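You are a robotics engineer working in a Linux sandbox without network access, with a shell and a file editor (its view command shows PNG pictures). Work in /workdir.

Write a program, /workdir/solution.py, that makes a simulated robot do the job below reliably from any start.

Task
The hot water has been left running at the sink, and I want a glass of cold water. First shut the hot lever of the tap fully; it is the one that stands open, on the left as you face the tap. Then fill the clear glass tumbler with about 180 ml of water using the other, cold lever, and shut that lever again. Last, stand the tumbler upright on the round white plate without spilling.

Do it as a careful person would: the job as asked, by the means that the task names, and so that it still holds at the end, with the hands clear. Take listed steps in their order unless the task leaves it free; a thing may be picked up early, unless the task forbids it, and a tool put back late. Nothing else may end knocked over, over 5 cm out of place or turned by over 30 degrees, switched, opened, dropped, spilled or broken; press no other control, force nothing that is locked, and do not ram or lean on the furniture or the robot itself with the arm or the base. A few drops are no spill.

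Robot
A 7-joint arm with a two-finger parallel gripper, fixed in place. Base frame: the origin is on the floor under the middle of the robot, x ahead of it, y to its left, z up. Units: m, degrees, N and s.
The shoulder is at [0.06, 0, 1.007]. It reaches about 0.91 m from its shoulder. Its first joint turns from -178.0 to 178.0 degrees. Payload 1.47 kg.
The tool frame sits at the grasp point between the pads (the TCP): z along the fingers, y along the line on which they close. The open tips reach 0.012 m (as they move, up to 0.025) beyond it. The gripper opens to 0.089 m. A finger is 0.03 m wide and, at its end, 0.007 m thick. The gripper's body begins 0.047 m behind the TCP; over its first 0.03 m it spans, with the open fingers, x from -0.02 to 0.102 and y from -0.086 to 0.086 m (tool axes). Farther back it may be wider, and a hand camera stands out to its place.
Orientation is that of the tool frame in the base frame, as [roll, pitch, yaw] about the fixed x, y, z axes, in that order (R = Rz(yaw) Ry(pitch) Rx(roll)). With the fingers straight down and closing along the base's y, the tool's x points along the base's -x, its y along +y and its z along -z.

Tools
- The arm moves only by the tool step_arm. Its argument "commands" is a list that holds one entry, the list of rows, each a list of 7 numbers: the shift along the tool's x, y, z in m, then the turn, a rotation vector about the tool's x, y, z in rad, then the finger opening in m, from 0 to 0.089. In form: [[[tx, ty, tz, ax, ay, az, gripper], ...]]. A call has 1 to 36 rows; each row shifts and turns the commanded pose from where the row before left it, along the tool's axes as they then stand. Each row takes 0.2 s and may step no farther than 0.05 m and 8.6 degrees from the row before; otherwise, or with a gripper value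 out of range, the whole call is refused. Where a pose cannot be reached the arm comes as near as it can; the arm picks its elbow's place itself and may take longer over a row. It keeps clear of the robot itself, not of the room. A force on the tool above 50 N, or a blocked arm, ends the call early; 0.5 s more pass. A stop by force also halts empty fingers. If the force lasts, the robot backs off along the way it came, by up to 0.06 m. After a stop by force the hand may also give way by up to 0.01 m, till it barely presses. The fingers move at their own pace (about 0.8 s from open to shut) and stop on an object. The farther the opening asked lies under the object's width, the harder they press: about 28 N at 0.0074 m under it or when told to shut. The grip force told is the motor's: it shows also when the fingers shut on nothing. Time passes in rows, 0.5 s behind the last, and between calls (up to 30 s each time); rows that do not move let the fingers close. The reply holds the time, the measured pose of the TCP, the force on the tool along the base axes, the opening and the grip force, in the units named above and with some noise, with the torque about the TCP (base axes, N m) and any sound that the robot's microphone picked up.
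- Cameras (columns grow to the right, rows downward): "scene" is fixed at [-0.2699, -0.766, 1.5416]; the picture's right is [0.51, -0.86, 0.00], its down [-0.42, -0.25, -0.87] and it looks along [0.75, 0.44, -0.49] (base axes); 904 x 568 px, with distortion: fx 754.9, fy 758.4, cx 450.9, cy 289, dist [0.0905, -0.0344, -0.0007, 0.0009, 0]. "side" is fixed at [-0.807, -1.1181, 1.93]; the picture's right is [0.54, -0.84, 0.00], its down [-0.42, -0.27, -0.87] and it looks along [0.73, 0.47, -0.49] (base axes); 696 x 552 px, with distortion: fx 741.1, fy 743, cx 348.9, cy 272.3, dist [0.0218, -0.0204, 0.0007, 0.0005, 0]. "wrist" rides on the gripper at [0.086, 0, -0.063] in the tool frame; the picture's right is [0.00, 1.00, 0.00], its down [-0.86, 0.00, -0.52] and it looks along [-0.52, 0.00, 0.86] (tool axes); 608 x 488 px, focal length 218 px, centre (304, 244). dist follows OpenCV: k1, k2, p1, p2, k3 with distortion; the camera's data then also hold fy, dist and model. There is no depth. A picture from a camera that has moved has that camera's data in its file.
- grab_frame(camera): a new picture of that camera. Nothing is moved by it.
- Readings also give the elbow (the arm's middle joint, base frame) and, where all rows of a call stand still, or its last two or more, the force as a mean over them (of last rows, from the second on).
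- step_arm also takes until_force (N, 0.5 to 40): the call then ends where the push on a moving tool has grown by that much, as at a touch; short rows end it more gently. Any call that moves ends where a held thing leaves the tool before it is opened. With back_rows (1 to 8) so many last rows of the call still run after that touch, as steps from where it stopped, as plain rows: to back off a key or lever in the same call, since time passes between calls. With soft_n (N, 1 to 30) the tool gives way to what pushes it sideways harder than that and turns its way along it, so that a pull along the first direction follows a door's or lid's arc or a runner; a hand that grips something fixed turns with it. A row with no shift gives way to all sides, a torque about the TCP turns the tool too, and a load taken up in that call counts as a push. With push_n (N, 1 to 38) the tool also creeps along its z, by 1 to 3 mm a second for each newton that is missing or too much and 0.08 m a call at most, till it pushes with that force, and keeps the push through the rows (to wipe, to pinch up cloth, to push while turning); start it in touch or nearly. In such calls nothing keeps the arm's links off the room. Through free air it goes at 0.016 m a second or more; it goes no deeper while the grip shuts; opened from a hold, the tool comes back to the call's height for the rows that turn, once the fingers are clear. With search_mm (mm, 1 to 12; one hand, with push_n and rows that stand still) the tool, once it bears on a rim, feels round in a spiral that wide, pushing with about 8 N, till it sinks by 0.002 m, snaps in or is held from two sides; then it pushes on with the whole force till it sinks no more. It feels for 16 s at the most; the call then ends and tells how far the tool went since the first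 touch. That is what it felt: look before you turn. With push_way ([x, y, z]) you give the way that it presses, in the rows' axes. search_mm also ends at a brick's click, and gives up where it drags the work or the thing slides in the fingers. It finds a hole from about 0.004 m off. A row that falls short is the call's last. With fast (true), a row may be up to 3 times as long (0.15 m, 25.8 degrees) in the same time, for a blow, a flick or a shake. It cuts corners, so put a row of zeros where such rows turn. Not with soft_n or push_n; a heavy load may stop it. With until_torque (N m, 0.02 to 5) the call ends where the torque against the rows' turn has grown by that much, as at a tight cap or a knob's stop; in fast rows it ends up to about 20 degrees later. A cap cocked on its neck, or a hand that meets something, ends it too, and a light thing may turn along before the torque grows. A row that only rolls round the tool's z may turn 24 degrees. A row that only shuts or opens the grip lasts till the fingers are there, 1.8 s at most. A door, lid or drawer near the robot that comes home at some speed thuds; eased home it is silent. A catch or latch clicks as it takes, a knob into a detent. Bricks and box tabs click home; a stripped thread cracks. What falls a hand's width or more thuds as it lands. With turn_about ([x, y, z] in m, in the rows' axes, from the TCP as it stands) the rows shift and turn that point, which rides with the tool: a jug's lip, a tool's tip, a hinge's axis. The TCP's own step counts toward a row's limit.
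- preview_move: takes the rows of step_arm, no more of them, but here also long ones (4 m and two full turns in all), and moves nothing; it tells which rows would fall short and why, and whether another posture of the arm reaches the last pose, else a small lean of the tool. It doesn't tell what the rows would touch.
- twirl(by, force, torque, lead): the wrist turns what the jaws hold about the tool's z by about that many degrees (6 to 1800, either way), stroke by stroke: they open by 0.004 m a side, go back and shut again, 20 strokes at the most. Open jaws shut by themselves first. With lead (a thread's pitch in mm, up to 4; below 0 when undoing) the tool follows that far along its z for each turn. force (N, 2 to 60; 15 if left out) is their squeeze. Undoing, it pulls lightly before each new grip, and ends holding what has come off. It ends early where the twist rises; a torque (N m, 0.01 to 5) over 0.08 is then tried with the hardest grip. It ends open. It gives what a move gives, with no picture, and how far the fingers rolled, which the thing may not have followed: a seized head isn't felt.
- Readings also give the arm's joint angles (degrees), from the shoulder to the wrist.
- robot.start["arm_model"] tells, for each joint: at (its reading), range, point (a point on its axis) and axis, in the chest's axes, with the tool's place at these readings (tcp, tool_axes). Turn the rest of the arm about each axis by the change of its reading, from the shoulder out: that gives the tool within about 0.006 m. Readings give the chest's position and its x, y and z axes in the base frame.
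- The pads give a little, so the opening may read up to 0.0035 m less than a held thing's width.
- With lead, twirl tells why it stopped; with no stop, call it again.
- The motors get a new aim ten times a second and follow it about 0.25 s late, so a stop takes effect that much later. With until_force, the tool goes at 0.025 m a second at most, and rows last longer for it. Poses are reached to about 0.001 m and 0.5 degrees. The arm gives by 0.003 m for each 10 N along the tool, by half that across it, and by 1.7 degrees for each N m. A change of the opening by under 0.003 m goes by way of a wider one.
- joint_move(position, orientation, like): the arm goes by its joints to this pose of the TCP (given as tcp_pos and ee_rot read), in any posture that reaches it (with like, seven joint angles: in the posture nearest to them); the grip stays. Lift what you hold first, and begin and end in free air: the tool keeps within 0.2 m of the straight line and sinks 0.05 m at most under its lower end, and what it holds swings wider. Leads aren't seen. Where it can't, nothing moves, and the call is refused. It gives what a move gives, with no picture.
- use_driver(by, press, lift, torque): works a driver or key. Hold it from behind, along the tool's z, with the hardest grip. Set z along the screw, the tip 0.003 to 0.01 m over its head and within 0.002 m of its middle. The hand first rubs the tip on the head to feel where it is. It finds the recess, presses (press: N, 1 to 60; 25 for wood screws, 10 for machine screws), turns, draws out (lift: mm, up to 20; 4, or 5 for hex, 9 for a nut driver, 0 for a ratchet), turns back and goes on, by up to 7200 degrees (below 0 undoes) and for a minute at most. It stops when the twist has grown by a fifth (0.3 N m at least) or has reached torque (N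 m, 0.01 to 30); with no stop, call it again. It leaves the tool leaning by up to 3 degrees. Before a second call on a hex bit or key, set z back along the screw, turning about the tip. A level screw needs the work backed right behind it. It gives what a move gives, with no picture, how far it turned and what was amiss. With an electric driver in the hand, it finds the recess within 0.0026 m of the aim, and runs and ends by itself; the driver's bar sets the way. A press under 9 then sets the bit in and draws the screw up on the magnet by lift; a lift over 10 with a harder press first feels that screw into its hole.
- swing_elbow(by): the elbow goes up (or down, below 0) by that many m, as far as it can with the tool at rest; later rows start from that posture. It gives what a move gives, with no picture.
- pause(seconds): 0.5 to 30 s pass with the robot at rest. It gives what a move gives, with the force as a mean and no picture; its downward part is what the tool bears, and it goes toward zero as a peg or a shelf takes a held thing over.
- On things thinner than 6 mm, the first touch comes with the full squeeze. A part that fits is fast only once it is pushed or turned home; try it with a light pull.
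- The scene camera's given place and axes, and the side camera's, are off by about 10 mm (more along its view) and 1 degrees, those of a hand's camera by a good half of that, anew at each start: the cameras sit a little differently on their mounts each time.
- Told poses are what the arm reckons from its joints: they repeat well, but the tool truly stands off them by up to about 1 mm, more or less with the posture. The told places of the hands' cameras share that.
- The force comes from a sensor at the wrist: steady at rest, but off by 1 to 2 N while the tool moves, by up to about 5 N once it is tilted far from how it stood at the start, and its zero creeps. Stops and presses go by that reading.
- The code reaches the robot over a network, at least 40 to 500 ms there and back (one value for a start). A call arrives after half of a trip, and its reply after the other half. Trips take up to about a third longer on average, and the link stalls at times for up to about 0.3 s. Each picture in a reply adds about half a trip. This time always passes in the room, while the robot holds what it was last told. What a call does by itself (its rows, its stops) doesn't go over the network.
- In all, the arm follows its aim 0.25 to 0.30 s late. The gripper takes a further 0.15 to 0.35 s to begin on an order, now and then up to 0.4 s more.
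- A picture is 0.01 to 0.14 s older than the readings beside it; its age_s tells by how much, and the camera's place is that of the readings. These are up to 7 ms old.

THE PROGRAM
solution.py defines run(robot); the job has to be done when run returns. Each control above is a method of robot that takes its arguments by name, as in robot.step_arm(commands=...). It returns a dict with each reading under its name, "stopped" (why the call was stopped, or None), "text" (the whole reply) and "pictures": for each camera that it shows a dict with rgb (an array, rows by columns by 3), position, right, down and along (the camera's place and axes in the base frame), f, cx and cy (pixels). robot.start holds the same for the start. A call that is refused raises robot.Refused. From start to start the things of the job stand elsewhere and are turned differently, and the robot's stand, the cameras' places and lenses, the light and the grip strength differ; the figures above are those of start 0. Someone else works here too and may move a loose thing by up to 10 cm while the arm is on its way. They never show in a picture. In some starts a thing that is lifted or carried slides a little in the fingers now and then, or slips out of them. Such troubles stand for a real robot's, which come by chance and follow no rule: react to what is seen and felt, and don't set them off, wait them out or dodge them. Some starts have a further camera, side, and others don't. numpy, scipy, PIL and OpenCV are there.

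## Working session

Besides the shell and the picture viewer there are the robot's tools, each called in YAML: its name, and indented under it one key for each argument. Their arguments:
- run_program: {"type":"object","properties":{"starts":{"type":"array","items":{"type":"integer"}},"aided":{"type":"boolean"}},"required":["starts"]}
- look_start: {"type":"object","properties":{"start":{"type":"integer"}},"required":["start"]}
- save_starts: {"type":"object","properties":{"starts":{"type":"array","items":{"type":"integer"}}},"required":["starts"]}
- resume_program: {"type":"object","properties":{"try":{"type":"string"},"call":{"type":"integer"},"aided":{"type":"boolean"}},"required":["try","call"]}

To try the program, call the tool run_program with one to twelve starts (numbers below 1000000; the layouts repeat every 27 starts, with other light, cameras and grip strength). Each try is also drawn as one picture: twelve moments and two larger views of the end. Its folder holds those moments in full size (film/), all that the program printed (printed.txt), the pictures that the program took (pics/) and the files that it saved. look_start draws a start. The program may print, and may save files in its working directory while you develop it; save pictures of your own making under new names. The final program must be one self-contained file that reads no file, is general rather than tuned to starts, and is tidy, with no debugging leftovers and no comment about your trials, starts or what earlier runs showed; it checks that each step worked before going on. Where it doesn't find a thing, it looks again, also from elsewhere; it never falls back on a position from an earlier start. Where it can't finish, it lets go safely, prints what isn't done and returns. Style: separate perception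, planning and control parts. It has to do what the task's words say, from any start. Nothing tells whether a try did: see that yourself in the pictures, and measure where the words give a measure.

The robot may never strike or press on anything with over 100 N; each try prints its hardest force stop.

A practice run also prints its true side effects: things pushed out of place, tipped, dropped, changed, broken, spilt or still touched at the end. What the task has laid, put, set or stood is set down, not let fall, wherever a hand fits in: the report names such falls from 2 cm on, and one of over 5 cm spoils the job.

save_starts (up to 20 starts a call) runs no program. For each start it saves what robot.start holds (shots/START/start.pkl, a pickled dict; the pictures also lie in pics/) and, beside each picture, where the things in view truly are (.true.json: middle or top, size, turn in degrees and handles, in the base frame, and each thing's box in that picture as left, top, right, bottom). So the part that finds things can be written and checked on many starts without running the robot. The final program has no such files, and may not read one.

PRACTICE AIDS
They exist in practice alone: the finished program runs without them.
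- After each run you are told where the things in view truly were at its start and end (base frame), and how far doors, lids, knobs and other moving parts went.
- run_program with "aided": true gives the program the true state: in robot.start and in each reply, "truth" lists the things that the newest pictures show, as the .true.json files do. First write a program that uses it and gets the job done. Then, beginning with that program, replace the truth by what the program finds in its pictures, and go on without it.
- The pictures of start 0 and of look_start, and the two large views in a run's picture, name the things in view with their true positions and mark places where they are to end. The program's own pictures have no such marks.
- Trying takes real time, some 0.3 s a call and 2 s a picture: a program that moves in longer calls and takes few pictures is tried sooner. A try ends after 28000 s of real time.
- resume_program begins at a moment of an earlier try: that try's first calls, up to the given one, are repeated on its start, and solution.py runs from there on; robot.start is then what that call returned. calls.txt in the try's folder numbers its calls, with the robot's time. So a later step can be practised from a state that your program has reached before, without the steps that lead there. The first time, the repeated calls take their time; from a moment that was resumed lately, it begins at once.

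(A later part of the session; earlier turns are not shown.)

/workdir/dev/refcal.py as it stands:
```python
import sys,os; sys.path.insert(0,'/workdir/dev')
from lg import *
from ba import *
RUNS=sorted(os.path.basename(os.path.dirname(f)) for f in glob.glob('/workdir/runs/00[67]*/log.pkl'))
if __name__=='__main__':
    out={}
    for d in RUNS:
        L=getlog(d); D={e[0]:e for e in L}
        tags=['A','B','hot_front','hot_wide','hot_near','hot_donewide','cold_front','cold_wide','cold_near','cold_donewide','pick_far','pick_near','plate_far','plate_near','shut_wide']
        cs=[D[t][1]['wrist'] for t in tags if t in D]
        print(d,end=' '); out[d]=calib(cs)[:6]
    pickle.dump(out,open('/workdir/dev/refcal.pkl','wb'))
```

```bash
cd /workdir; cat src/0_common.py src/1_perception.py
```

```text
"""Shut the hot lever, draw 180 ml of cold water into the tumbler and stand it on the plate.

With one hand the tumbler is dipped under a gentle stream, left on the counter while the
cold lever is shut, and then carried to the plate.

Poses are 4 x 4 matrices in the base frame. The tap's frame has its origin on the floor
under the riser, x towards the wall and y to the left as one faces the tap.
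"""
from dataclasses import dataclass, field

import cv2
import numpy as np
from scipy.ndimage import gaussian_filter1d, map_coordinates
from scipy.optimize import least_squares
from scipy.spatial.transform import Rotation

UP = np.array([0.0, 0.0, 1.0])


class Trouble(Exception):
    """A step could not be done."""


# ======================================================================================
# Geometry, and the shapes of the things
# ======================================================================================

WORKTOP = 0.914                                   # height of the counter
DECK = 0.916                                      # height of the sink's rim
SINK_RIM = (-0.459, 0.050, -0.493, 0.327)         # x from, x to, y from, y to (tap's frame)
BASINS = ((-0.421, -0.055, -0.066, 0.288), (-0.421, -0.055, -0.453, -0.092))
COUNTER_FRONT, COUNTER_CORNER, WALL = -0.480, 0.560, 0.100

HOT, COLD = 1, -1                                 # the side of the tap that a lever is on
LEVER_AXIS_HEIGHT = 0.966
LEVER_HANDLE, LEVER_LENGTH = 0.066, 0.086
SPOUT_REACH, SPOUT_RADIUS, OUTLET_HEIGHT = 0.190, 0.012, 1.090

GLASS_RADIUS, GLASS_HEIGHT = 0.0385, 0.092
RIM_RADIUS, RIM_HEIGHT = 0.0390, 0.091            # the glass's dark lip
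FLOOR_RADIUS, FLOOR_HEIGHT = 0.033, 0.010         # its floor inside
PLATE_RADIUS, PLATE_RIM_HEIGHT, PLATE_WELL_HEIGHT = 0.099, 0.020, 0.006


def unit(v):
    return v / np.maximum(np.linalg.norm(v, axis=-1, keepdims=True), 1e-12)


def pose_of(position=(0, 0, 0), rotation=np.eye(3)):
    pose = np.eye(4)
    pose[:3, :3], pose[:3, 3] = rotation, position
    return pose


def turn(vector):
    return Rotation.from_rotvec(vector).as_matrix()


def yawed(x, y, yaw, z=0.0):
    return pose_of((x, y, z), turn(yaw * UP))


def apply(pose, points):
    return np.asarray(points, float) @ pose[:3, :3].T + pose[:3, 3]


def shifted(pose, by):
    return pose_of(pose[:3, 3] + by, pose[:3, :3])


def backed(pose, distance):
    """The pose drawn back along the fingers."""
    return shifted(pose, -distance * pose[:3, 2])


def gap(a, b):
    """The shift (m) and the turn (degrees) between two poses."""
    angle = Rotation.from_matrix(a[:3, :3].T @ b[:3, :3]).magnitude()
    return np.linalg.norm(b[:3, 3] - a[:3, 3]), np.degrees(angle)


def blend(a, b, shares):
    """Poses on the straight way from a to b."""
    shares = np.asarray(shares, float)[:, None]
    vector = Rotation.from_matrix(a[:3, :3].T @ b[:3, :3]).as_rotvec()
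    poses = np.tile(np.eye(4), (len(shares), 1, 1))
    poses[:, :3, :3] = a[:3, :3] @ turn(shares * vector)
    poses[:, :3, 3] = a[:3, 3] + shares * (b[:3, 3] - a[:3, 3])
    return poses


def lever_point(side, angle, radius):
    """A point on a lever's rod in the tap's frame; angle is 0 degrees when it is shut."""
    angle, radius = np.radians(angle), np.asarray(radius, float)
    splay = 0.072 + 0.12 * (radius - LEVER_HANDLE)
    return np.stack([-radius * np.sin(angle), side * splay,
                     LEVER_AXIS_HEIGHT + radius * np.cos(angle)], -1)


def spout_line(swivel):
    """The middle line of the gooseneck in the tap's frame, from the riser to the outlet."""
    bend, arc = SPOUT_REACH / 2, np.linspace(0, np.pi, 25)
    out = np.r_[np.zeros(10), bend * (1 - np.cos(arc)), np.full(3, SPOUT_REACH)]
    height = np.r_[np.linspace(1.012, 1.115, 10), 1.125 + bend * np.sin(arc),
                   np.linspace(1.115, OUTLET_HEIGHT, 3)]
    swivel = np.radians(swivel)
    return np.stack([-out * np.cos(swivel), -out * np.sin(swivel), height], -1)


@dataclass
class Room:
    """What has been found so far. The glass and the plate are given by their feet."""
    tap: np.ndarray
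    swivel: float = 0.0
    levers: dict = field(default_factory=dict)
    glass: np.ndarray = None
    plate: np.ndarray = None

    def local(self, points):
        return apply(np.linalg.inv(self.tap), points)

    def outlet(self):
        return apply(self.tap, spout_line(self.swivel)[-1])

    def worktop(self):
        return WORKTOP + self.tap[2, 3]


# ======================================================================================
# Perception
# ======================================================================================

class View:
    """A picture and its camera. For the hand's camera also the tool's pose and opening."""

    def __init__(self, picture, tool=None, opening=None):
        self.lens, self.tool, self.opening = picture, tool, opening
        smooth = cv2.GaussianBlur(picture["rgb"].astype(np.float32), (0, 0), 0.6)
        self.image = np.log(smooth + 0.15 * smooth.mean())      # contrasts, whatever the light
        axes = np.stack([picture["right"], picture["down"], picture["along"]], 1)
        self.told = pose_of(picture["position"], Rotation.from_matrix(axes).as_matrix())
        self.remount(np.eye(4))

    def remount(self, mount):
        """Corrects the camera's told pose, and blanks out the fingers."""
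        self.pose = self.told @ mount
        self.clear = np.ones(self.image.shape[:2], np.float32)
        if self.tool is None:
            return
        inner, tip = self.opening / 2 - 0.003, 0.030 - 0.17 * self.opening
        corners = np.array([(x, y, z) for x in (-0.018, 0.018) for y, z in (
            (inner, tip), (inner + 0.013, tip), (inner + 0.028, tip - 0.045),
            (inner - 0.003, tip - 0.045), (0.086, -0.04))])
        for side in (1, -1):
            pixels = self.project(apply(self.tool, corners * (1, side, 1)))
            cv2.fillConvexPoly(self.clear, cv2.convexHull(pixels.astype(np.int32)), 0)
        self.clear[int(self.project(apply(self.tool, (0.03, 0, -0.048)))[1]):] = 0

    def project(self, points, pose=None):
        """The pixels of points; far off the picture for those behind the camera."""
        x, y, z = np.moveaxis(apply(np.linalg.inv(self.pose if pose is None else pose), points),
                              -1, 0)
        x, y = x / np.maximum(z, 1e-6), y / np.maximum(z, 1e-6)
        if "dist" in self.lens:
            k1, k2, p1, p2, k3 = self.lens["dist"]
            r2 = np.minimum(x * x + y * y, 1.0)
            gain = 1 + r2 * (k1 + r2 * (k2 + r2 * k3))
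            x, y = (x * gain + 2 * p1 * x * y + p2 * (r2 + 2 * x * x),
                    y * gain + 2 * p2 * x * y + p1 * (r2 + 2 * y * y))
        lens = self.lens
        pixels = [lens["f"] * x + lens["cx"], lens.get("fy", lens["f"]) * y + lens["cy"]]
        return np.clip(np.stack(pixels, -1), -1e4, 1e4)

    def sample(self, pixels):
        """The colours at pixels, and whether these show the room rather than the hand."""
        shape, count = pixels.shape[:-1], pixels.size // 2
        grid = np.resize(pixels.astype(np.float32), (count // 1024 + 1, 1024, 2))
        colours = cv2.remap(self.image, grid, None, cv2.INTER_LINEAR,
                            borderMode=cv2.BORDER_REPLICATE).reshape(-1, 3)
        clear = cv2.remap(self.clear, grid, None, cv2.INTER_LINEAR).ravel() > 0.99
        return colours[:count].reshape(*shape, 3), clear[:count].reshape(shape)

    def from_above(self, frame, xs, ys, height):
        """The picture redrawn on a level grid (rows along x) of a frame."""
        x, y = np.meshgrid(xs, ys, indexing="ij")
        return self.sample(self.project(apply(frame, np.stack([x, y, 0 * x + height], -1))))

    def profiles(self, outline, reach):
        """Colours across an outline, from its outside to its inside.

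        Gives the outline's pixels, its normals in the picture, the offsets along these,
        the colours there, and which profiles are in clear view.
        """
        pixels = self.project(outline.points)
        along = unit(self.project(outline.points + 1e-4 * outline.along) - pixels)
        inward = self.project(outline.points + 1e-4 * outline.inward) - pixels
        normals = unit(inward - np.sum(inward * along, 1, keepdims=True) * along)
        offsets = np.arange(-reach - 2, reach + 2.1, 0.5)
        colours, clear = self.sample(
            pixels[:, None, None] + offsets[:, None, None] * normals[:, None, None]
            + np.arange(-2, 3)[:, None] * along[:, None, None])
        return pixels, normals, offsets, colours.mean(2), clear.all((1, 2))

    def trace(self, outline, reach, response, masked=True):
        """Where an outline's edge really lies in the picture, within reach (pixels)."""
        pixels, normals, offsets, colours, clear = self.profiles(outline, reach)
        strength = response(colours)
        near = np.where(np.abs(offsets) <= reach, np.exp(-0.5 * (offsets / reach) ** 2), 0)
        best = np.clip(np.argmax(strength * near, 1), 1, len(offsets) - 2)
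        before, peak, after = (strength[np.arange(len(best)), best + i] for i in (-1, 0, 1))
        between = np.clip(0.5 * (before - after) / np.minimum(before - 2 * peak + after, -1e-6),
                          -1, 1)
        shifts = offsets[best] + 0.5 * between
        weights = np.clip(peak / 0.04, 0, 1) * (clear | (not masked))
        return Trace(pixels + shifts[:, None] * normals, normals, weights)


@dataclass
class Outline:
    """Points on an edge, with its direction and the direction to its inside."""
    points: np.ndarray
    along: np.ndarray
    inward: np.ndarray

    def placed(self, pose):
        rotation = pose[:3, :3].T
        return Outline(apply(pose, self.points), self.along @ rotation, self.inward @ rotation)

    def __add__(self, other):
        return Outline(np.vstack([self.points, other.points]), np.vstack([self.along, other.along]),
                       np.vstack([self.inward, other.inward]))


@dataclass
class Trace:
    """Pixels found on an edge, its normals there, and how distinct it is (0 to 1)."""
    pixels: np.ndarray
    normals: np.ndarray
    weights: np.ndarray

    def misses(self, pixels):
        return self.weights * np.sum((pixels - self.pixels) * self.normals, 1)

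    def support(self, pixels, within=1.0):
        """The share of the outline that lies on a distinct edge."""
        close = np.abs(np.sum((pixels - self.pixels) * self.normals, 1)) < within
        return np.mean(self.weights * close)


def slope(profiles):
    return 2 * gaussian_filter1d(profiles, 1.2, axis=1, order=1)


def darker_inside(colours):
    return -slope(colours.mean(2))


def whiter_inside(colours):
    return slope(colours[..., 2])


def any_change(colours):
    return np.linalg.norm(slope(colours), axis=2) / np.sqrt(3)


def dark_line(colours):
    return 8 * gaussian_filter1d(colours.mean(2), 2.2, axis=1, order=2)


def segment(start, end, inward, count):
    points = np.linspace(start, end, count)
    return Outline(points, np.tile(unit(points[-1] - points[0]), (count, 1)),
                   np.tile(np.array(inward, float), (count, 1)))


def circle(radius, height, count=72, first=0.0, last=360.0, centre=(0, 0)):
    angles = np.radians(first + (last - first) * (np.arange(count) + 0.5) / count)
    outward = np.stack([np.cos(angles), np.sin(angles), 0 * angles], 1)
    return Outline((*centre, height) + radius * outward, np.cross(UP, outward), -outward)


def rounded_box(box, corner, height, spacing=0.012):
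    x0, x1, y0, y1 = np.add(box, (corner, -corner, corner, -corner))
    centres = np.array([(x1, y1), (x0, y1), (x0, y0), (x1, y0), (x1, y1)])
    parts = []
    for quarter, (here, there) in enumerate(zip(centres, centres[1:])):
        parts.append(circle(corner, height, int(1.6 * corner / spacing),
                            90 * quarter, 90 * quarter + 90, here))
        outward = turn(np.pi / 2 * quarter * UP)[:, 1]
        parts.append(segment((*here, height) + corner * outward,
                             (*there, height) + corner * outward, -outward,
                             int(np.linalg.norm(there - here) / spacing)))
    return sum(parts[1:], parts[0])


def finger_outline(opening):
    """The edges of the open fingers that the hand's camera sees against the room."""
    parts = []
    for side in (1, -1):
        pad, back = side * opening / 2, side * (opening / 2 + 0.007)
        parts += [segment((0.010, pad, 0.012), (-0.009, pad, 0.012), (0, side, 0), 10),
                  segment((-0.014, pad, 0.006), (-0.014, pad, -0.018), (0, side, 0), 10),
                  segment((0.015, back, 0.010), (0.015, back, 0.002), (0, -side, 0), 5),
                  segment((0.015, pad + side * 0.0025, 0.012),
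                          (0.015, back - side * 0.002, 0.012), (0, 0, -1), 3)]
    return sum(parts[1:], parts[0])


BASIN_EDGES = rounded_box(BASINS[0], 0.05, WORKTOP) + rounded_box(BASINS[1], 0.05, WORKTOP)
RIM_EDGE = rounded_box(SINK_RIM, 0.02, WORKTOP)
COUNTER_EDGE = segment((COUNTER_FRONT, SINK_RIM[2], WORKTOP),
                       (COUNTER_FRONT, COUNTER_CORNER, WORKTOP), (-1, 0, 0), 80)


def find_sink(views):
    """The tap's frame to a few centimetres, and by what factor it beats any other place.

    The pictures are laid on the counter's plane, and the sink's outline is tried wherever
    the robot could face it and reach the tap.
    """
    cell, half = 0.006, 125
    xs, ys = np.arange(-0.8, 1.9, cell), np.arange(-1.8, 1.8, cell)
    slopes, seen = 0, 0
    for view in views:
        colours, clear = view.from_above(np.eye(4), xs, ys, WORKTOP)
        shade = cv2.GaussianBlur(colours.mean(2), (0, 0), 1.0)
        clear = cv2.erode(clear.astype(np.float32), np.ones((5, 5)))
        gradient = np.stack(np.gradient(shade), -1) * clear[..., None]
        slopes = slopes + gradient / (np.linalg.norm(gradient, axis=-1, keepdims=True) + 0.04)
        seen = seen + clear
    slopes = cv2.GaussianBlur(slopes / np.sqrt(np.maximum(seen, 1))[..., None], (0, 0), 1.5)
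    x, y = np.meshgrid(xs[half:-half], ys[half:-half], indexing="ij")
    yaws, scores = np.radians(np.arange(-75, 75.1, 1.5)), []
    for yaw in yaws:
        outline = (BASIN_EDGES + RIM_EDGE + COUNTER_EDGE).placed(yawed(0, 0, yaw))
        template = np.zeros((2 * half + 1, 2 * half + 1, 2), np.float32)
        rows, columns = np.round(outline.points[:, :2] / cell).astype(int).T + half
        np.add.at(template, (rows, columns), -outline.inward[:, :2])
        before_counter = x * np.cos(yaw) + y * np.sin(yaw) > -COUNTER_FRONT
        scores.append(cv2.matchTemplate(slopes.astype(np.float32), template, cv2.TM_CCORR)
                      * (before_counter & (np.hypot(x, y) < 1.1)))
    scores = np.array(scores)
    turned, row, column = np.unravel_index(np.argmax(scores), scores.shape)
    elsewhere = np.hypot(x - x[row, column], y - y[row, column]) > 0.15
    return (yawed(x[row, column], y[row, column], yaws[turned]),
            scores.max() / max(scores[:, elsewhere].max(), 1e-6))


def fit_sink(views, tap, mount, reaches):
    """Refines the tap's frame and the hand camera's mount together.

    The sink's edges and the fingers' have to fit in all the hand's pictures. Also gives the
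    share of the basins' visible edges that fit.
    """
    def unpack(x):
        return tap @ yawed(*x[:3]), pose_of(x[3:6], turn(x[6:9]))

    spread = np.r_[0.05, 0.05, 0.1, np.full(3, 0.008), np.full(3, 0.012)]
    x = np.r_[0, 0, 0, mount[:3, 3], Rotation.from_matrix(mount[:3, :3]).as_rotvec()]
    for reach in reaches:
        frame, mount = unpack(x)
        room_edges, hand_edges = [], []
        for view in views:
            view.remount(mount)
            for outline, response in ((BASIN_EDGES, darker_inside), (RIM_EDGE, any_change)):
                room_edges.append((view, outline, view.trace(outline.placed(frame), reach, response)))
            if view.opening > 0.087:
                fingers = finger_outline(view.opening).placed(view.tool)
                hand_edges.append((view, fingers, view.trace(fingers, 2 * reach, darker_inside, False)))

        def misses(x):
            frame, mount = unpack(x)
            return np.concatenate(
                [trace.misses(view.project(apply(frame, outline.points), view.told @ mount))
                 for view, outline, trace in room_edges]
                + [0.5 * trace.misses(view.project(outline.points, view.told @ mount))
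                   for view, outline, trace in hand_edges] + [x / spread])

        x = least_squares(misses, x, loss="cauchy", f_scale=reach / 4, x_scale=spread,
                          max_nfev=8).x
    frame, mount = unpack(x)
    for view in views:
        view.remount(mount)
    basins = [(trace.support(view.project(apply(frame, outline.points)), 1.5),
               np.mean(trace.weights > 0)) for view, outline, trace in room_edges[::2]]
    return frame, mount, np.divide(*np.sum(basins, 0))


def ring_colours(view, centres, radius, band, rotation=np.eye(3)):
    """Colours just outside, on and just inside circles; and where these are in clear view."""
    ring = circle(1.0, 0.0, 36).points @ rotation.T
    colours, clear = zip(*(view.sample(view.project(centres[:, None] + (radius + step) * ring))
                           for step in (band, 0.0, -band)))
    return colours, np.all(clear, 0)


def rim_evidence(view, centres, radius, rotation=np.eye(3)):
    """How much of a thin dark ring there is round each centre (0 to 1)."""
    band = 0.0015 + 0.008 * np.linalg.norm(centres.mean(0) - view.pose[:3, 3])
    colours, clear = ring_colours(view, centres, radius, band, rotation)
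    outer, on, inner = (c.mean(2) for c in colours)
    return np.mean(clear * np.clip((np.minimum(outer, inner) - on) / 0.06, 0, 1), 1)


def disc_evidence(view, centres, radius):
    """How much of a white disc's edge there is round each centre (0 to 1)."""
    (outer, _, inner), clear = ring_colours(view, centres, radius, 0.008)
    return np.mean(clear * np.clip((inner - outer)[..., 2] / 0.15, -1, 1), 1)


def counter_grid(room, step, near=None):
    """Places on the counter where a thing could stand: all, or those round a last known one."""
    if near is None:
        x, y = np.meshgrid(np.arange(-0.48, WALL, step), np.arange(-0.8, 0.95, step))
    else:
        x, y = np.meshgrid(*(c + np.arange(-0.13, 0.13, step) for c in room.local(near)[:2]))
    x0, x1, y0, y1 = *BASINS[0][:2], BASINS[1][2], BASINS[0][3]
    keep = ~((x0 < x) & (x < x1) & (y0 < y) & (y < y1))
    return apply(room.tap, np.stack([x[keep], y[keep], np.full(keep.sum(), WORKTOP)], 1))


def fit_round_thing(view, feet, scores, outline, response, reach):
    """Fits an outline at the likeliest feet. Gives the best foot and its support."""
    found = []
    for _ in range(4):
        foot = first = feet[np.argmax(scores)]
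        scores = np.where(np.linalg.norm(feet - first, axis=1) < 0.02, -1, scores)
        for within in (reach, 2.5):
            trace = view.trace(outline.placed(pose_of(foot)), within, response)
            shift = least_squares(
                lambda x: np.r_[trace.misses(view.project(outline.points + foot + (*x, 0))), x],
                np.zeros(2), loss="cauchy", x_scale=0.001).x
            foot = foot + (*shift, 0)
        found.append((trace.support(view.project(outline.points + foot), 1.2), foot))
    support, foot = max(found, key=lambda entry: entry[0])
    return foot, support


GLASS_RIM = circle(RIM_RADIUS, RIM_HEIGHT)
GLASS_FLOOR = circle(FLOOR_RADIUS, FLOOR_HEIGHT)
PLATE_EDGE = circle(PLATE_RADIUS, PLATE_RIM_HEIGHT, 90)


def find_glass(view, room, near=None):
    """The foot of the glass as it stands on the counter, and the support for it."""
    feet = counter_grid(room, 0.003 if near is None else 0.002, near)
    scores = rim_evidence(view, feet + RIM_HEIGHT * UP, RIM_RADIUS)
    return fit_round_thing(view, feet, scores, GLASS_RIM, dark_line, 4)


def find_plate(view, room, near=None):
    """The point of the counter under the plate's middle, and the support for it."""
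    feet = counter_grid(room, 0.005, near)
    scores = disc_evidence(view, feet + PLATE_RIM_HEIGHT * UP, PLATE_RADIUS)
    return fit_round_thing(view, feet, scores, PLATE_EDGE, whiter_inside, 7)
```

```bash
cd /workdir; cat src/2_planning.py src/3_arm.py
```

```text
# ======================================================================================
# Planning
# ======================================================================================

GRASP_HEIGHT = 0.069        # of the TCP over the glass's foot
GRASP_PITCH = 20.0          # degrees that the fingers point under the level on the glass
GRASP_SHORT = 0.003         # the TCP stays this far short of the glass's axis
CARRY_LIFT = 0.035          # of the glass's foot over the counter
WANTED_CLEARANCE = 0.04

# Balls round the hand: x, y, z in the tool frame and radius.
HAND_BALLS = np.array([
    [0, 0, -0.075, 0.035], [0, 0.045, -0.07, 0.028], [0, -0.045, -0.07, 0.028],
    [0, 0, -0.12, 0.05], [0, 0, -0.17, 0.045], [0, 0, -0.22, 0.045], [0, 0, -0.26, 0.045],
    [0.094, 0, -0.077, 0.027], [-0.04, 0, -0.097, 0.028]])


class Kinematics:
    """The arm's forward and inverse kinematics, for many postures at once."""

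    def __init__(self, start):
        model = start["arm_model"]
        chest = np.array(start["chest position"])
        self.at, self.limits = np.array(model["at"]), np.array(model["range"])
        self.points = np.array(model["point"]) + chest
        self.axes = unit(np.array(model["axis"]))
        axes = Rotation.from_matrix(np.array(model["tool_axes"]).T).as_matrix()
        self.tool = pose_of(np.array(model["tcp"]) + chest, axes)
        self.shoulder = self.points[1]

    def forward(self, joints):
        """The tool's poses, and each joint's point and axis."""
        chain = np.tile(np.eye(4), (len(joints), 1, 1))
        link = chain.copy()
        points, axes = [], []
        for point, axis, angle in zip(self.points, self.axes, np.radians(joints - self.at).T):
            points.append(chain[:, :3, :3] @ point + chain[:, :3, 3])
            axes.append(chain[:, :3, :3] @ axis)
            link[:, :3, :3] = turn(angle[:, None] * axis)
            link[:, :3, 3] = point - link[:, :3, :3] @ point
            chain = chain @ link
        return chain @ self.tool, np.stack(points, 1), np.stack(axes, 1)

    def inverse(self, targets, joints, rounds):
        """Least joint motion towards the targets, as the arm does it; also the misses."""
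        lever = 0.3
        for _ in range(rounds):
            tools, points, axes = self.forward(joints)
            twist = targets[:, :3, :3] @ tools[:, :3, :3].transpose(0, 2, 1)
            error = np.hstack([targets[:, :3, 3] - tools[:, :3, 3],
                               lever * Rotation.from_matrix(twist).as_rotvec()])
            columns = np.concatenate([np.cross(axes, tools[:, None, :3, 3] - points),
                                      lever * axes], 2)
            square = columns.transpose(0, 2, 1) @ columns + 1e-4 * np.eye(6)
            step = np.degrees(columns @ np.linalg.solve(square, error[..., None]))[..., 0]
            step *= 20 / np.maximum(np.abs(step).max(1, keepdims=True), 20)
            joints = np.clip(joints + step, *self.limits.T)
        return joints, np.linalg.norm(error, axis=1)

    def balls(self, joints):
        """Centres and radii of balls that cover the forearm and the hand."""
        tools, points, axes = self.forward(joints)
        elbow, wrist = points[:, 3], points[:, 5]
        bend = wrist - 0.25 * axes[:, 4]
        arm = [elbow, bend, wrist - 0.17 * axes[:, 4], wrist - 0.085 * axes[:, 4], wrist,
               wrist + 0.05 * axes[:, 5], wrist - 0.05 * axes[:, 5]]
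        hand = np.einsum("nij,kj->nki", tools[:, :3, :3], HAND_BALLS[:, :3]) + tools[:, None, :3, 3]
        radii = np.r_[0.075, 0.06, 0.055, 0.05, 0.045, 0.042, 0.042, HAND_BALLS[:, 3]]
        return np.concatenate([np.stack(arm, 1), hand], 1), radii

    def seeds(self, target):
        """Postures to start the search from: several elbows, each with several wrists."""
        x, y = target[:2, 3] - self.shoulder[:2]
        bearing = np.degrees(np.arctan2(y, x))
        return np.array([[bearing + swing, lean, -swing, 115, roll, pitch, -roll]
                         for swing, lean in ((-70, 25), (-35, 15), (0, 15), (35, 15), (70, 25),
                                             (0, -35))
                         for roll, pitch in ((0, -30), (0, 30), (80, 30), (-80, 30))], float)


def distance_to_room(room, points, mind_glass):
    """How far points are from the counter, the wall, the cupboards, the tap and the glass."""
    local = room.local(points)
    x, y, z = np.moveaxis(local, -1, 0)

    def outside(*overshoots):
        return np.linalg.norm(np.maximum(np.stack(overshoots), 0), axis=0)

    spout = spout_line(room.swivel)
    outlet = spout[-1]
    distances = [
        outside(z - DECK, np.minimum(COUNTER_FRONT - x, COUNTER_CORNER - y)),
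        WALL - x,
        outside(1.38 - z, WALL - 0.33 - x),                     # the wall cupboards
        outside(0.73 - y, x + 0.2, -0.4 - x, z - 1.25),         # what stands in the far corner
        np.linalg.norm(local[..., None, :] - spout, axis=-1).min(-1) - SPOUT_RADIUS,
        outside(np.hypot(x - outlet[0], y - outlet[1]), z - outlet[2])]      # the stream
    if mind_glass and room.glass is not None:
        offset = points - room.glass
        distances.append(outside(np.linalg.norm(offset[..., :2], axis=-1) - GLASS_RADIUS,
                                 offset[..., 2] - GLASS_HEIGHT))
    return np.min(distances, axis=0)


@dataclass
class Route:
    """Tool poses to go through, and the posture to begin them in."""
    poses: list
    posture: np.ndarray
    cost: float
    choice: object


class Planner:
    """Plays moves through on the arm's model and picks those with the most room."""

    def __init__(self, kinematics, room):
        self.kinematics, self.room = kinematics, room

    def routes(self, joints, options, mind_glass=True, jump=True):
        """Workable routes, best first, for options that map a choice to a list of poses.

        With jump the arm gets to the first pose by its joints, in whichever posture suits
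        the rest; without, it goes there in a straight line.
        """
        kinematics = self.kinematics
        joints = np.array(joints, float)
        here = kinematics.forward(joints[None])[0][0]
        choices = list(options)
        if jump:
            seeds = [np.vstack([joints, kinematics.seeds(options[c][0])]) for c in choices]
            owner = np.repeat(np.arange(len(choices)), len(seeds[0]))
            firsts = np.array([options[c][0] for c in choices])[owner]
            postures, miss = kinematics.inverse(firsts, np.vstack(seeds), 30)
            owner, postures = owner[miss < 0.001], postures[miss < 0.001]
            if not len(owner):
                return []
            cost = self._jump_cost(joints, postures)
            paths = [options[c] for c in choices]
        else:
            owner, postures = np.arange(len(choices)), np.tile(joints, (len(choices), 1))
            cost = np.zeros(len(choices))
            paths = [[here, *options[c]] for c in choices]
        cost = cost + self._path_cost(paths, owner, postures, mind_glass)
        return [Route(options[choices[owner[i]]], postures[i], cost[i], choices[owner[i]])
                for i in np.argsort(cost) if np.isfinite(cost[i])]

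    def _jump_cost(self, joints, postures):
        shares = np.linspace(0, 1, 17)
        track = joints + shares[:, None, None] * (postures - joints)
        places = np.array([self.kinematics.forward(step)[0][:, :3, 3] for step in track])
        line = places[0] + shares[:, None, None] * (places[-1] - places[0])
        strays = np.linalg.norm(places - line, axis=-1).max(0) > 0.17
        sinks = places[..., 2].min(0) < np.minimum(places[0, :, 2], places[-1, :, 2]) - 0.04
        tips = distance_to_room(self.room, places[1:], True).min(0) < 0.045
        cost = self._track_cost(track[1:], True) + np.abs(postures - joints).max(1) / 300
        return np.where(strays | sinks | tips, np.inf, cost)

    def _path_cost(self, paths, owner, postures, mind_glass):
        track, worst = [postures], np.zeros(len(owner))
        for leg in range(1, len(paths[0])):
            spans = np.array([gap(path[leg - 1], path[leg]) for path in paths])
            count = int(np.ceil((spans / [0.025, 5.0]).max())) or 1
            shares = np.arange(1, count + 1) / count
            steps = np.array([blend(path[leg - 1], path[leg], shares) for path in paths])
            for targets in steps[owner].transpose(1, 0, 2, 3):
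                joints, miss = self.kinematics.inverse(targets, track[-1], 4)
                track.append(joints)
                worst = np.maximum(worst, miss)
        track = np.array(track)
        jerks = np.abs(np.diff(track, axis=0, prepend=track[:1])).max((0, 2))
        travel = np.abs(np.diff(track, axis=0)).max(2).sum(0)
        cost = self._track_cost(track, mind_glass) + (jerks / 20) ** 2 + travel / 400
        return np.where(worst > 0.002, np.inf, cost)

    def _track_cost(self, track, mind_glass):
        """The cost of coming near the room, the robot's own column or the joints' ends,
        and of swinging the elbow out."""
        kinematics = self.kinematics
        least = np.inf
        for joints in track:
            centres, radii = kinematics.balls(joints)
            offset = centres - kinematics.shoulder
            offset[..., 2] = np.maximum(offset[..., 2], 0)
            column = np.linalg.norm(offset, axis=-1) - 0.10
            free = np.minimum(distance_to_room(self.room, centres, mind_glass), column)
            least = np.minimum(least, free - radii)
        low, high = kinematics.limits.T
        margin = np.minimum(track - low, high - track).min(0)
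        self.least = least
        cost = 3 * (np.maximum(1 - least / WANTED_CLEARANCE, 0) ** 2).sum(1)
        cost += (np.maximum(1 - margin / 20, 0) ** 2).sum(1)
        cost += 0.5 * (np.abs(track[..., 2]).max(0) / 90) ** 4
        return np.where(least.min(1) < 0.003, np.inf, cost)


def aimed(room, position, heading, pitch):
    """A tool pose with the camera on top; heading 0 faces the wall, pitch points down."""
    heading, pitch = np.radians([heading, pitch])
    ahead = np.array([np.cos(heading), np.sin(heading), 0.0])
    z = np.cos(pitch) * ahead - np.sin(pitch) * UP
    x = np.sin(pitch) * ahead + np.cos(pitch) * UP
    return pose_of(position, room.tap[:3, :3] @ np.stack([x, np.cross(z, x), z], 1))


def bearing(room, origin, target):
    """The heading from one point to another."""
    x, y, _ = room.local(target) - room.local(origin)
    return np.degrees(np.arctan2(y, x))


def lookout_options(room, place, heading, pitch):
    """Poses near one that is given in the tap's frame, to take a picture from."""
    return {(ahead, swing): [aimed(room, apply(room.tap, np.add(place, (ahead, 0, 0))),
                                   heading + swing, pitch)]
            for ahead in (0.0, 0.03) for swing in (-8, 0, 8)}


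def lever_pose(room, side, angle, heading, pitch):
    """The tool on a lever's handle, with the pads lying flat against the rod."""
    handle = apply(room.tap, lever_point(side, angle, LEVER_HANDLE))
    rod = unit(handle - apply(room.tap, lever_point(side, angle, 0.0)))
    _, y, z = aimed(room, handle, -side * heading, pitch)[:3, :3].T
    y = unit(y - (y @ rod) * rod)
    z = unit(z - (z @ y) * y)
    return pose_of(handle, np.stack([np.cross(y, z), y, z], 1))


def lever_stroke(room, side, start, end, style, count):
    """Poses along a lever's arc. The hand tilts with the lever as far as it well can,
    so that the rod does not creep in the pads."""
    heading, upright_pitch = style
    tilt = min(1.0, 22.0 / max(start, end, 1.0))
    return [lever_pose(room, side, angle, heading, upright_pitch - tilt * max(angle, 0))
            for angle in np.linspace(start, end, count)]


def lever_standoffs(room, side, pose):
    """The way in to a lever: in front of the spout, then wide of it, then close up."""
    front = aimed(room, apply(room.tap, (-0.32, side * 0.15, 1.14)), -side * 8, 35)
    wide = shifted(backed(pose, 0.13), side * 0.045 * room.tap[:3, 1] + 0.02 * UP)
    return front, wide, backed(pose, 0.052)


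def lever_options(room, side, start, end):
    options = {}
    for style in [(heading, pitch) for heading in (10, 20, 30) for pitch in (34, 42, 50)]:
        stroke = lever_stroke(room, side, start, end, style, 5)
        options[style] = [*lever_standoffs(room, side, stroke[0]), *stroke,
                          *lever_standoffs(room, side, stroke[-1])[::-1]]
    return options


def glass_pose(room, foot, heading):
    """The tool as it holds a glass whose foot is at that point."""
    pose = aimed(room, foot + GRASP_HEIGHT * UP, heading, GRASP_PITCH)
    return shifted(pose, -GRASP_SHORT * level_ahead(pose))


def level_ahead(pose):
    return unit(pose[:3, 2] * [1, 1, 0])


def glass_standoffs(pose):
    """A far and a near pose before a glass; from the far one the fingers pass over it."""
    near = shifted(pose, -0.062 * level_ahead(pose))
    return shifted(near, -0.02 * level_ahead(pose) + 0.075 * UP), near


def dip_poses(room, heading):
    """The glass just short of the stream, and under it with the camera clear of the spout."""
    foot = np.r_[room.outlet()[:2], room.worktop() + 0.003]
    pose = glass_pose(room, foot, heading)
    return shifted(pose, -0.066 * level_ahead(pose)), shifted(pose, -0.014 * level_ahead(pose))


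def lifted(pose):
    return shifted(pose, CARRY_LIFT * UP)


def headings(room, shoulder, target, swings):
    return [bearing(room, shoulder, target) + swing for swing in swings]


def way_to_stream(room, heading):
    ready, under = dip_poses(room, heading)
    return [lifted(ready), ready, under]


def way_to_stand(room, foot, heading):
    """Poses that set the glass down at a point and take the hand away from it."""
    pose = glass_pose(room, foot, heading)
    return [lifted(pose), pose, *glass_standoffs(pose)[::-1]]


def stream_options(room, shoulder):
    return {h: way_to_stream(room, h)
            for h in headings(room, shoulder, room.outlet(), (-15, 0, 15, 30))}


def stand_options(room, shoulder, foot):
    return {h: way_to_stand(room, foot, h)
            for h in headings(room, shoulder, foot, (-30, -15, 0, 15, 30, 45, 60))}


def pick_options(room, shoulder, onward):
    """Ways to take the glass, each followed by each of the onward ways."""
    options = {}
    for heading in headings(room, shoulder, room.glass, (-45, -30, -15, 0, 15, 30, 45, 60)):
        pose = glass_pose(room, room.glass, heading)
        for choice, way in onward.items():
            options[heading, choice] = [*glass_standoffs(pose), pose, lifted(pose), *way]
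    return options


# ======================================================================================
# Control: the arm
# ======================================================================================

ROW_TIME, MOST_ROWS = 0.2, 36
OPEN, LEVER_OPENING = 0.089, 0.04


class Arm:
    """Moves the tool, keeping track of the commanded pose that each row builds on."""

    def __init__(self, robot):
        self.robot, self.reading = robot, robot.start
        self.command = self.measured()
        self.opening = OPEN

    def measured(self):
        rotation = Rotation.from_euler("xyz", self.reading["ee_rot"], degrees=True)
        return pose_of(self.reading["tcp_pos"], rotation.as_matrix())

    def joints(self):
        return self.reading["joint angles"]

    def width(self):
        return self.reading["gripper_width"]

    def follow(self, poses, **guards):
        """One row for each pose. Tells whether the arm went through without a stop."""
        for first in range(0, len(poses), MOST_ROWS):
            rows = []
            for pose in poses[first:first + MOST_ROWS]:
                step = np.linalg.inv(self.command) @ pose
                twist = Rotation.from_matrix(step[:3, :3]).as_rotvec()
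                rows.append([*step[:3, 3].tolist(), *twist.tolist(), self.opening])
                self.command = pose
            self.reading = self.robot.step_arm(commands=[rows], **guards)
            if self.reading["stopped"]:
                self.command = self.measured()
                return False
        return True

    def glide(self, start, targets, speed):
        """Poses, one for each row, that ease from each target to the next."""
        poses = []
        for target in targets:
            shift, angle = gap(start, target)
            count = int(np.ceil(1.5 * max(shift / speed, angle / (200 * speed)) / ROW_TIME)) or 1
            shares = np.arange(1, count + 1) / count
            poses.extend(blend(start, target, shares ** 2 * (3 - 2 * shares)))
            start = target
        return poses

    def move(self, *targets, speed=0.18, **guards):
        return self.follow(self.glide(self.command, targets, speed), **guards)

    def jump(self, pose, posture):
        orientation = Rotation.from_matrix(pose[:3, :3]).as_euler("xyz", degrees=True)
        self.reading = self.robot.joint_move(position=pose[:3, 3].tolist(),
                                             orientation=orientation.tolist(),
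                                             like=posture.tolist())
        self.command = self.measured() if self.reading["stopped"] else pose
        return not self.reading["stopped"]

    def grip(self, opening):
        self.opening = opening
        self.follow([self.command] * 2)

    def load(self, seconds):
        """The mean downward force on the tool while it rests."""
        self.reading = self.robot.pause(seconds=seconds)
        return -self.reading["mean force"][2]
```

```bash
cd /workdir; cat dev/collect.py; cat dev/lib.py; cat dev/lg.py
```

```text
import pickle
def frame_from(things):
    h=[t for t in things if t['name']=='hot tap'][0]; Y=-np.array(h['axis']); Y/=np.linalg.norm(Y); X=np.cross(Y,[0,0,1]); o=np.array(h['pivot'])-0.041*Y; o[2]=0
    return pose_of(o,np.stack([X,Y,UP],1))
def run(robot):
    a=Arm(robot); k=Kinematics(robot.start); sh=k.shoulder; log=[('start',robot.start['pictures'],robot.start['truth'],robot.start)]; T={}
    def upd(tr):
        for t in tr: T[t['name']]=t
        room.glass=np.r_[T['tumbler']['centre'][:2],WORKTOP]; room.plate=np.array(T['plate']['top'])
    room=Room(frame_from(robot.start['truth'])); P=Planner(k,room); upd(robot.start['truth'])
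    def say(tag,*x):
        r=a.reading; print(tag,r['time_s'],'err',np.round(gap(a.command,a.measured()),4),'F',r.get('mean force',r['ft_force']),'T',r['ft_torque'],'w',r['gripper_width'],r['grip_force'],'q',np.round(r['joint angles']).astype(int),r['stopped'],*x)
    def look(tag,cam='wrist',rest=True):
        if rest: a.load(0.5)
        r=robot.grab_frame(camera=cam); log.append((tag,r['pictures'],r['truth'],{x:y for x,y in a.reading.items() if x!='pictures'})); upd(r['truth'])
        say(tag,[(t['name'][:4],t.get('now',t.get('centre'))) for t in r['truth'] if t['name'] in('hot tap','cold tap','tumbler')])
    def begin(opts,**kw):
        for r in P.routes(a.joints(),opts,**kw)[:5]:
            try: a.jump(r.poses[0],r.posture); say('jump',np.round(r.choice),r.posture.round(),round(r.cost,2)); return r
            except robot.Refused as e: print('refused',e)
    def lever(side,s,e,tag,force):
        r=begin(lever_options(room,side,s,e)); look(tag+'_front'); a.opening=LEVER_OPENING
        a.move(r.poses[1]); look(tag+'_wide'); a.move(r.poses[2]); look(tag+'_near')
        st=lever_stroke(room,side,s,e,r.choice,int(abs(e-s)/4)+2)
        a.move(st[0],until_force=8); a.grip(0.0); say('gripped')
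        a.follow(st[1:],until_force=force); say('stroke',room.local(a.measured()[:3,3]).round(4)); a.grip(LEVER_OPENING)
        f,w,n=lever_standoffs(room,side,a.command); a.move(n); look(tag+'_done'); a.move(w); look(tag+'_donewide');a.move(f); say('out')
    def pick(onward,tag):
        r=begin(pick_options(room,sh,onward),mind_glass=False); a.opening=OPEN; h=r.choice[0]
        for i in (0,1):
            for n in range(3):
                g=room.glass.copy(); a.move(glass_standoffs(glass_pose(room,g,h))[i]); look(tag+('_far','_near')[i])
                if np.linalg.norm(g-room.glass)<0.005: break
                print('MOVED'); a.move(glass_standoffs(glass_pose(room,g,h))[0]); a.move(glass_standoffs(glass_pose(room,room.glass,h))[0])
        p=glass_pose(room,room.glass,h); a.move(p,until_force=4); look(tag+'_in'); a.load(2); say('tare'); a.grip(0.06); a.move(lifted(p),speed=0.08); look(tag+'_up'); a.load(2); say('weigh')
        return r.choice[1]
    def stand(foot,tag):
        r=P.routes(a.joints(),stand_options(room,sh,foot),mind_glass=False,jump=False)[0]
        a.move(r.poses[0],speed=0.1); look(tag+'_over'); a.move(shifted(r.poses[1],0.012*UP),speed=0.06); a.load(0.5)
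        a.move(shifted(r.poses[1],-0.015*UP),speed=0.012,until_force=3); say('down',(a.measured()-r.poses[1])[:3,3].round(4)); a.grip(OPEN); look(tag+'_open')
        f,n=glass_standoffs(a.command); a.move(n,speed=0.06); look(tag+'_near'); a.move(f); look(tag+'_far')
    try:
        begin(lookout_options(room,(-.42,.2,1.24),5,50)); look('A')
        begin(lookout_options(room,(-.27,.26,1.14),-25,28)); look('B')
        lever(HOT,60,-12,'hot',20)
        ang=[22,25,19,28][int(abs(robot.start['tcp_pos'][0])*1e4)%4]
        lever(COLD,0,ang,'cold',30); ang=T['cold tap']['now']
        h=pick(stream_options(room,sh),'pick'); home=room.glass.copy(); home=log[-3][2]; home=np.r_[[t for t in home if t['name']=='tumbler'][0]['centre'][:2],WORKTOP]
        up,ready,under=way_to_stream(room,h); a.move(up,ready,speed=0.12); look('fill0'); w0=a.load(4); say('w0')
        for n in range(6):
            a.follow(a.glide(ready,[under],0.1)+[under]*(10 if n else 12)+a.glide(under,[ready],0.1)); w=a.load(3); look(f'fill{n+1}',rest=False); print('ML',(w-w0)*102)
            if w-w0>1.65: break
        a.move(up,speed=0.1); stand(home,'park'); room.glass=home
        lever(COLD,ang,-12,'shut',20); room.glass=home
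        pick(stand_options(room,sh,room.plate),'pick2'); stand(room.plate,'plate')
        look('end','scene')
    finally:
        pickle.dump(log,open('log.pkl','wb'))
import sys; sys.path.insert(0,'/workdir/dev')
from refcal import getlog,RUNS,load,truth,frame_from,mont,pickle,glob
for f in ('0_common','1_perception','2_planning'): exec(open(f'/workdir/src/{f}.py').read())
np.set_printoptions(precision=4,suppress=True,linewidth=200)
CAL=pickle.load(open('/workdir/dev/refcal.pkl','rb'))
def toolof(r): return pose_of(r['tcp_pos'],Rotation.from_euler('xyz',r['ee_rot'],degrees=True).as_matrix())
def viewof(e,mount=None):
    v=View(e[1]['wrist'],toolof(e[3]),e[3]['gripper_width'])
    if mount is not None: v.remount(mount)
    v.truth={t['name']:t for t in e[2]}; v.tag=e[0]; v.reading=e[3]
    return v
def refmount(d): x=CAL[d]; return pose_of(x[:3],turn(x[3:6]))
def vec(M): return np.r_[M[:3,3]*1000,np.degrees(Rotation.from_matrix(M[:3,:3]).as_rotvec())].round(2)
def run_of(d):
    L=getlog(d); return {e[0]:e for e in L},frame_from({t['name']:t for t in L[0][2]})
def draw(v,pts,scale=2,col=(0,255,0),im=None):
    if im is None: im=cv2.resize(v.lens['rgb'][...,::-1].copy(),None,fx=scale,fy=scale,interpolation=cv2.INTER_CUBIC)
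    for p in pts: cv2.circle(im,tuple(np.round((p+.5)*scale-.5).astype(int).tolist()),1,col,-1)
    return im
import sys,pickle,glob; sys.path.insert(0,'/workdir/dev')
from util import *
def getlog(d): return pickle.load(open(glob.glob(f'/workdir/runs/{d}/log.pkl')[0],'rb'))
if __name__=='__main__':
    ims=[]
    for a in sys.argv[3:]:
        d,tags=a.split(':'); L={e[0]:e for e in getlog(d)}
        for t in tags.split(','):
            p=list(L[t][1].values())[0]; im=cv2.resize(p['rgb'][...,::-1].copy(),(608,488)); cv2.putText(im,d[4:]+' '+t,(5,25),0,0.7,(0,255,0),2); ims.append(im)
    sc=float(sys.argv[2]); cv2.imwrite('/workdir/v/p.png',mont(ims,int(sys.argv[1]),int(608*sc),int(488*sc)))
```

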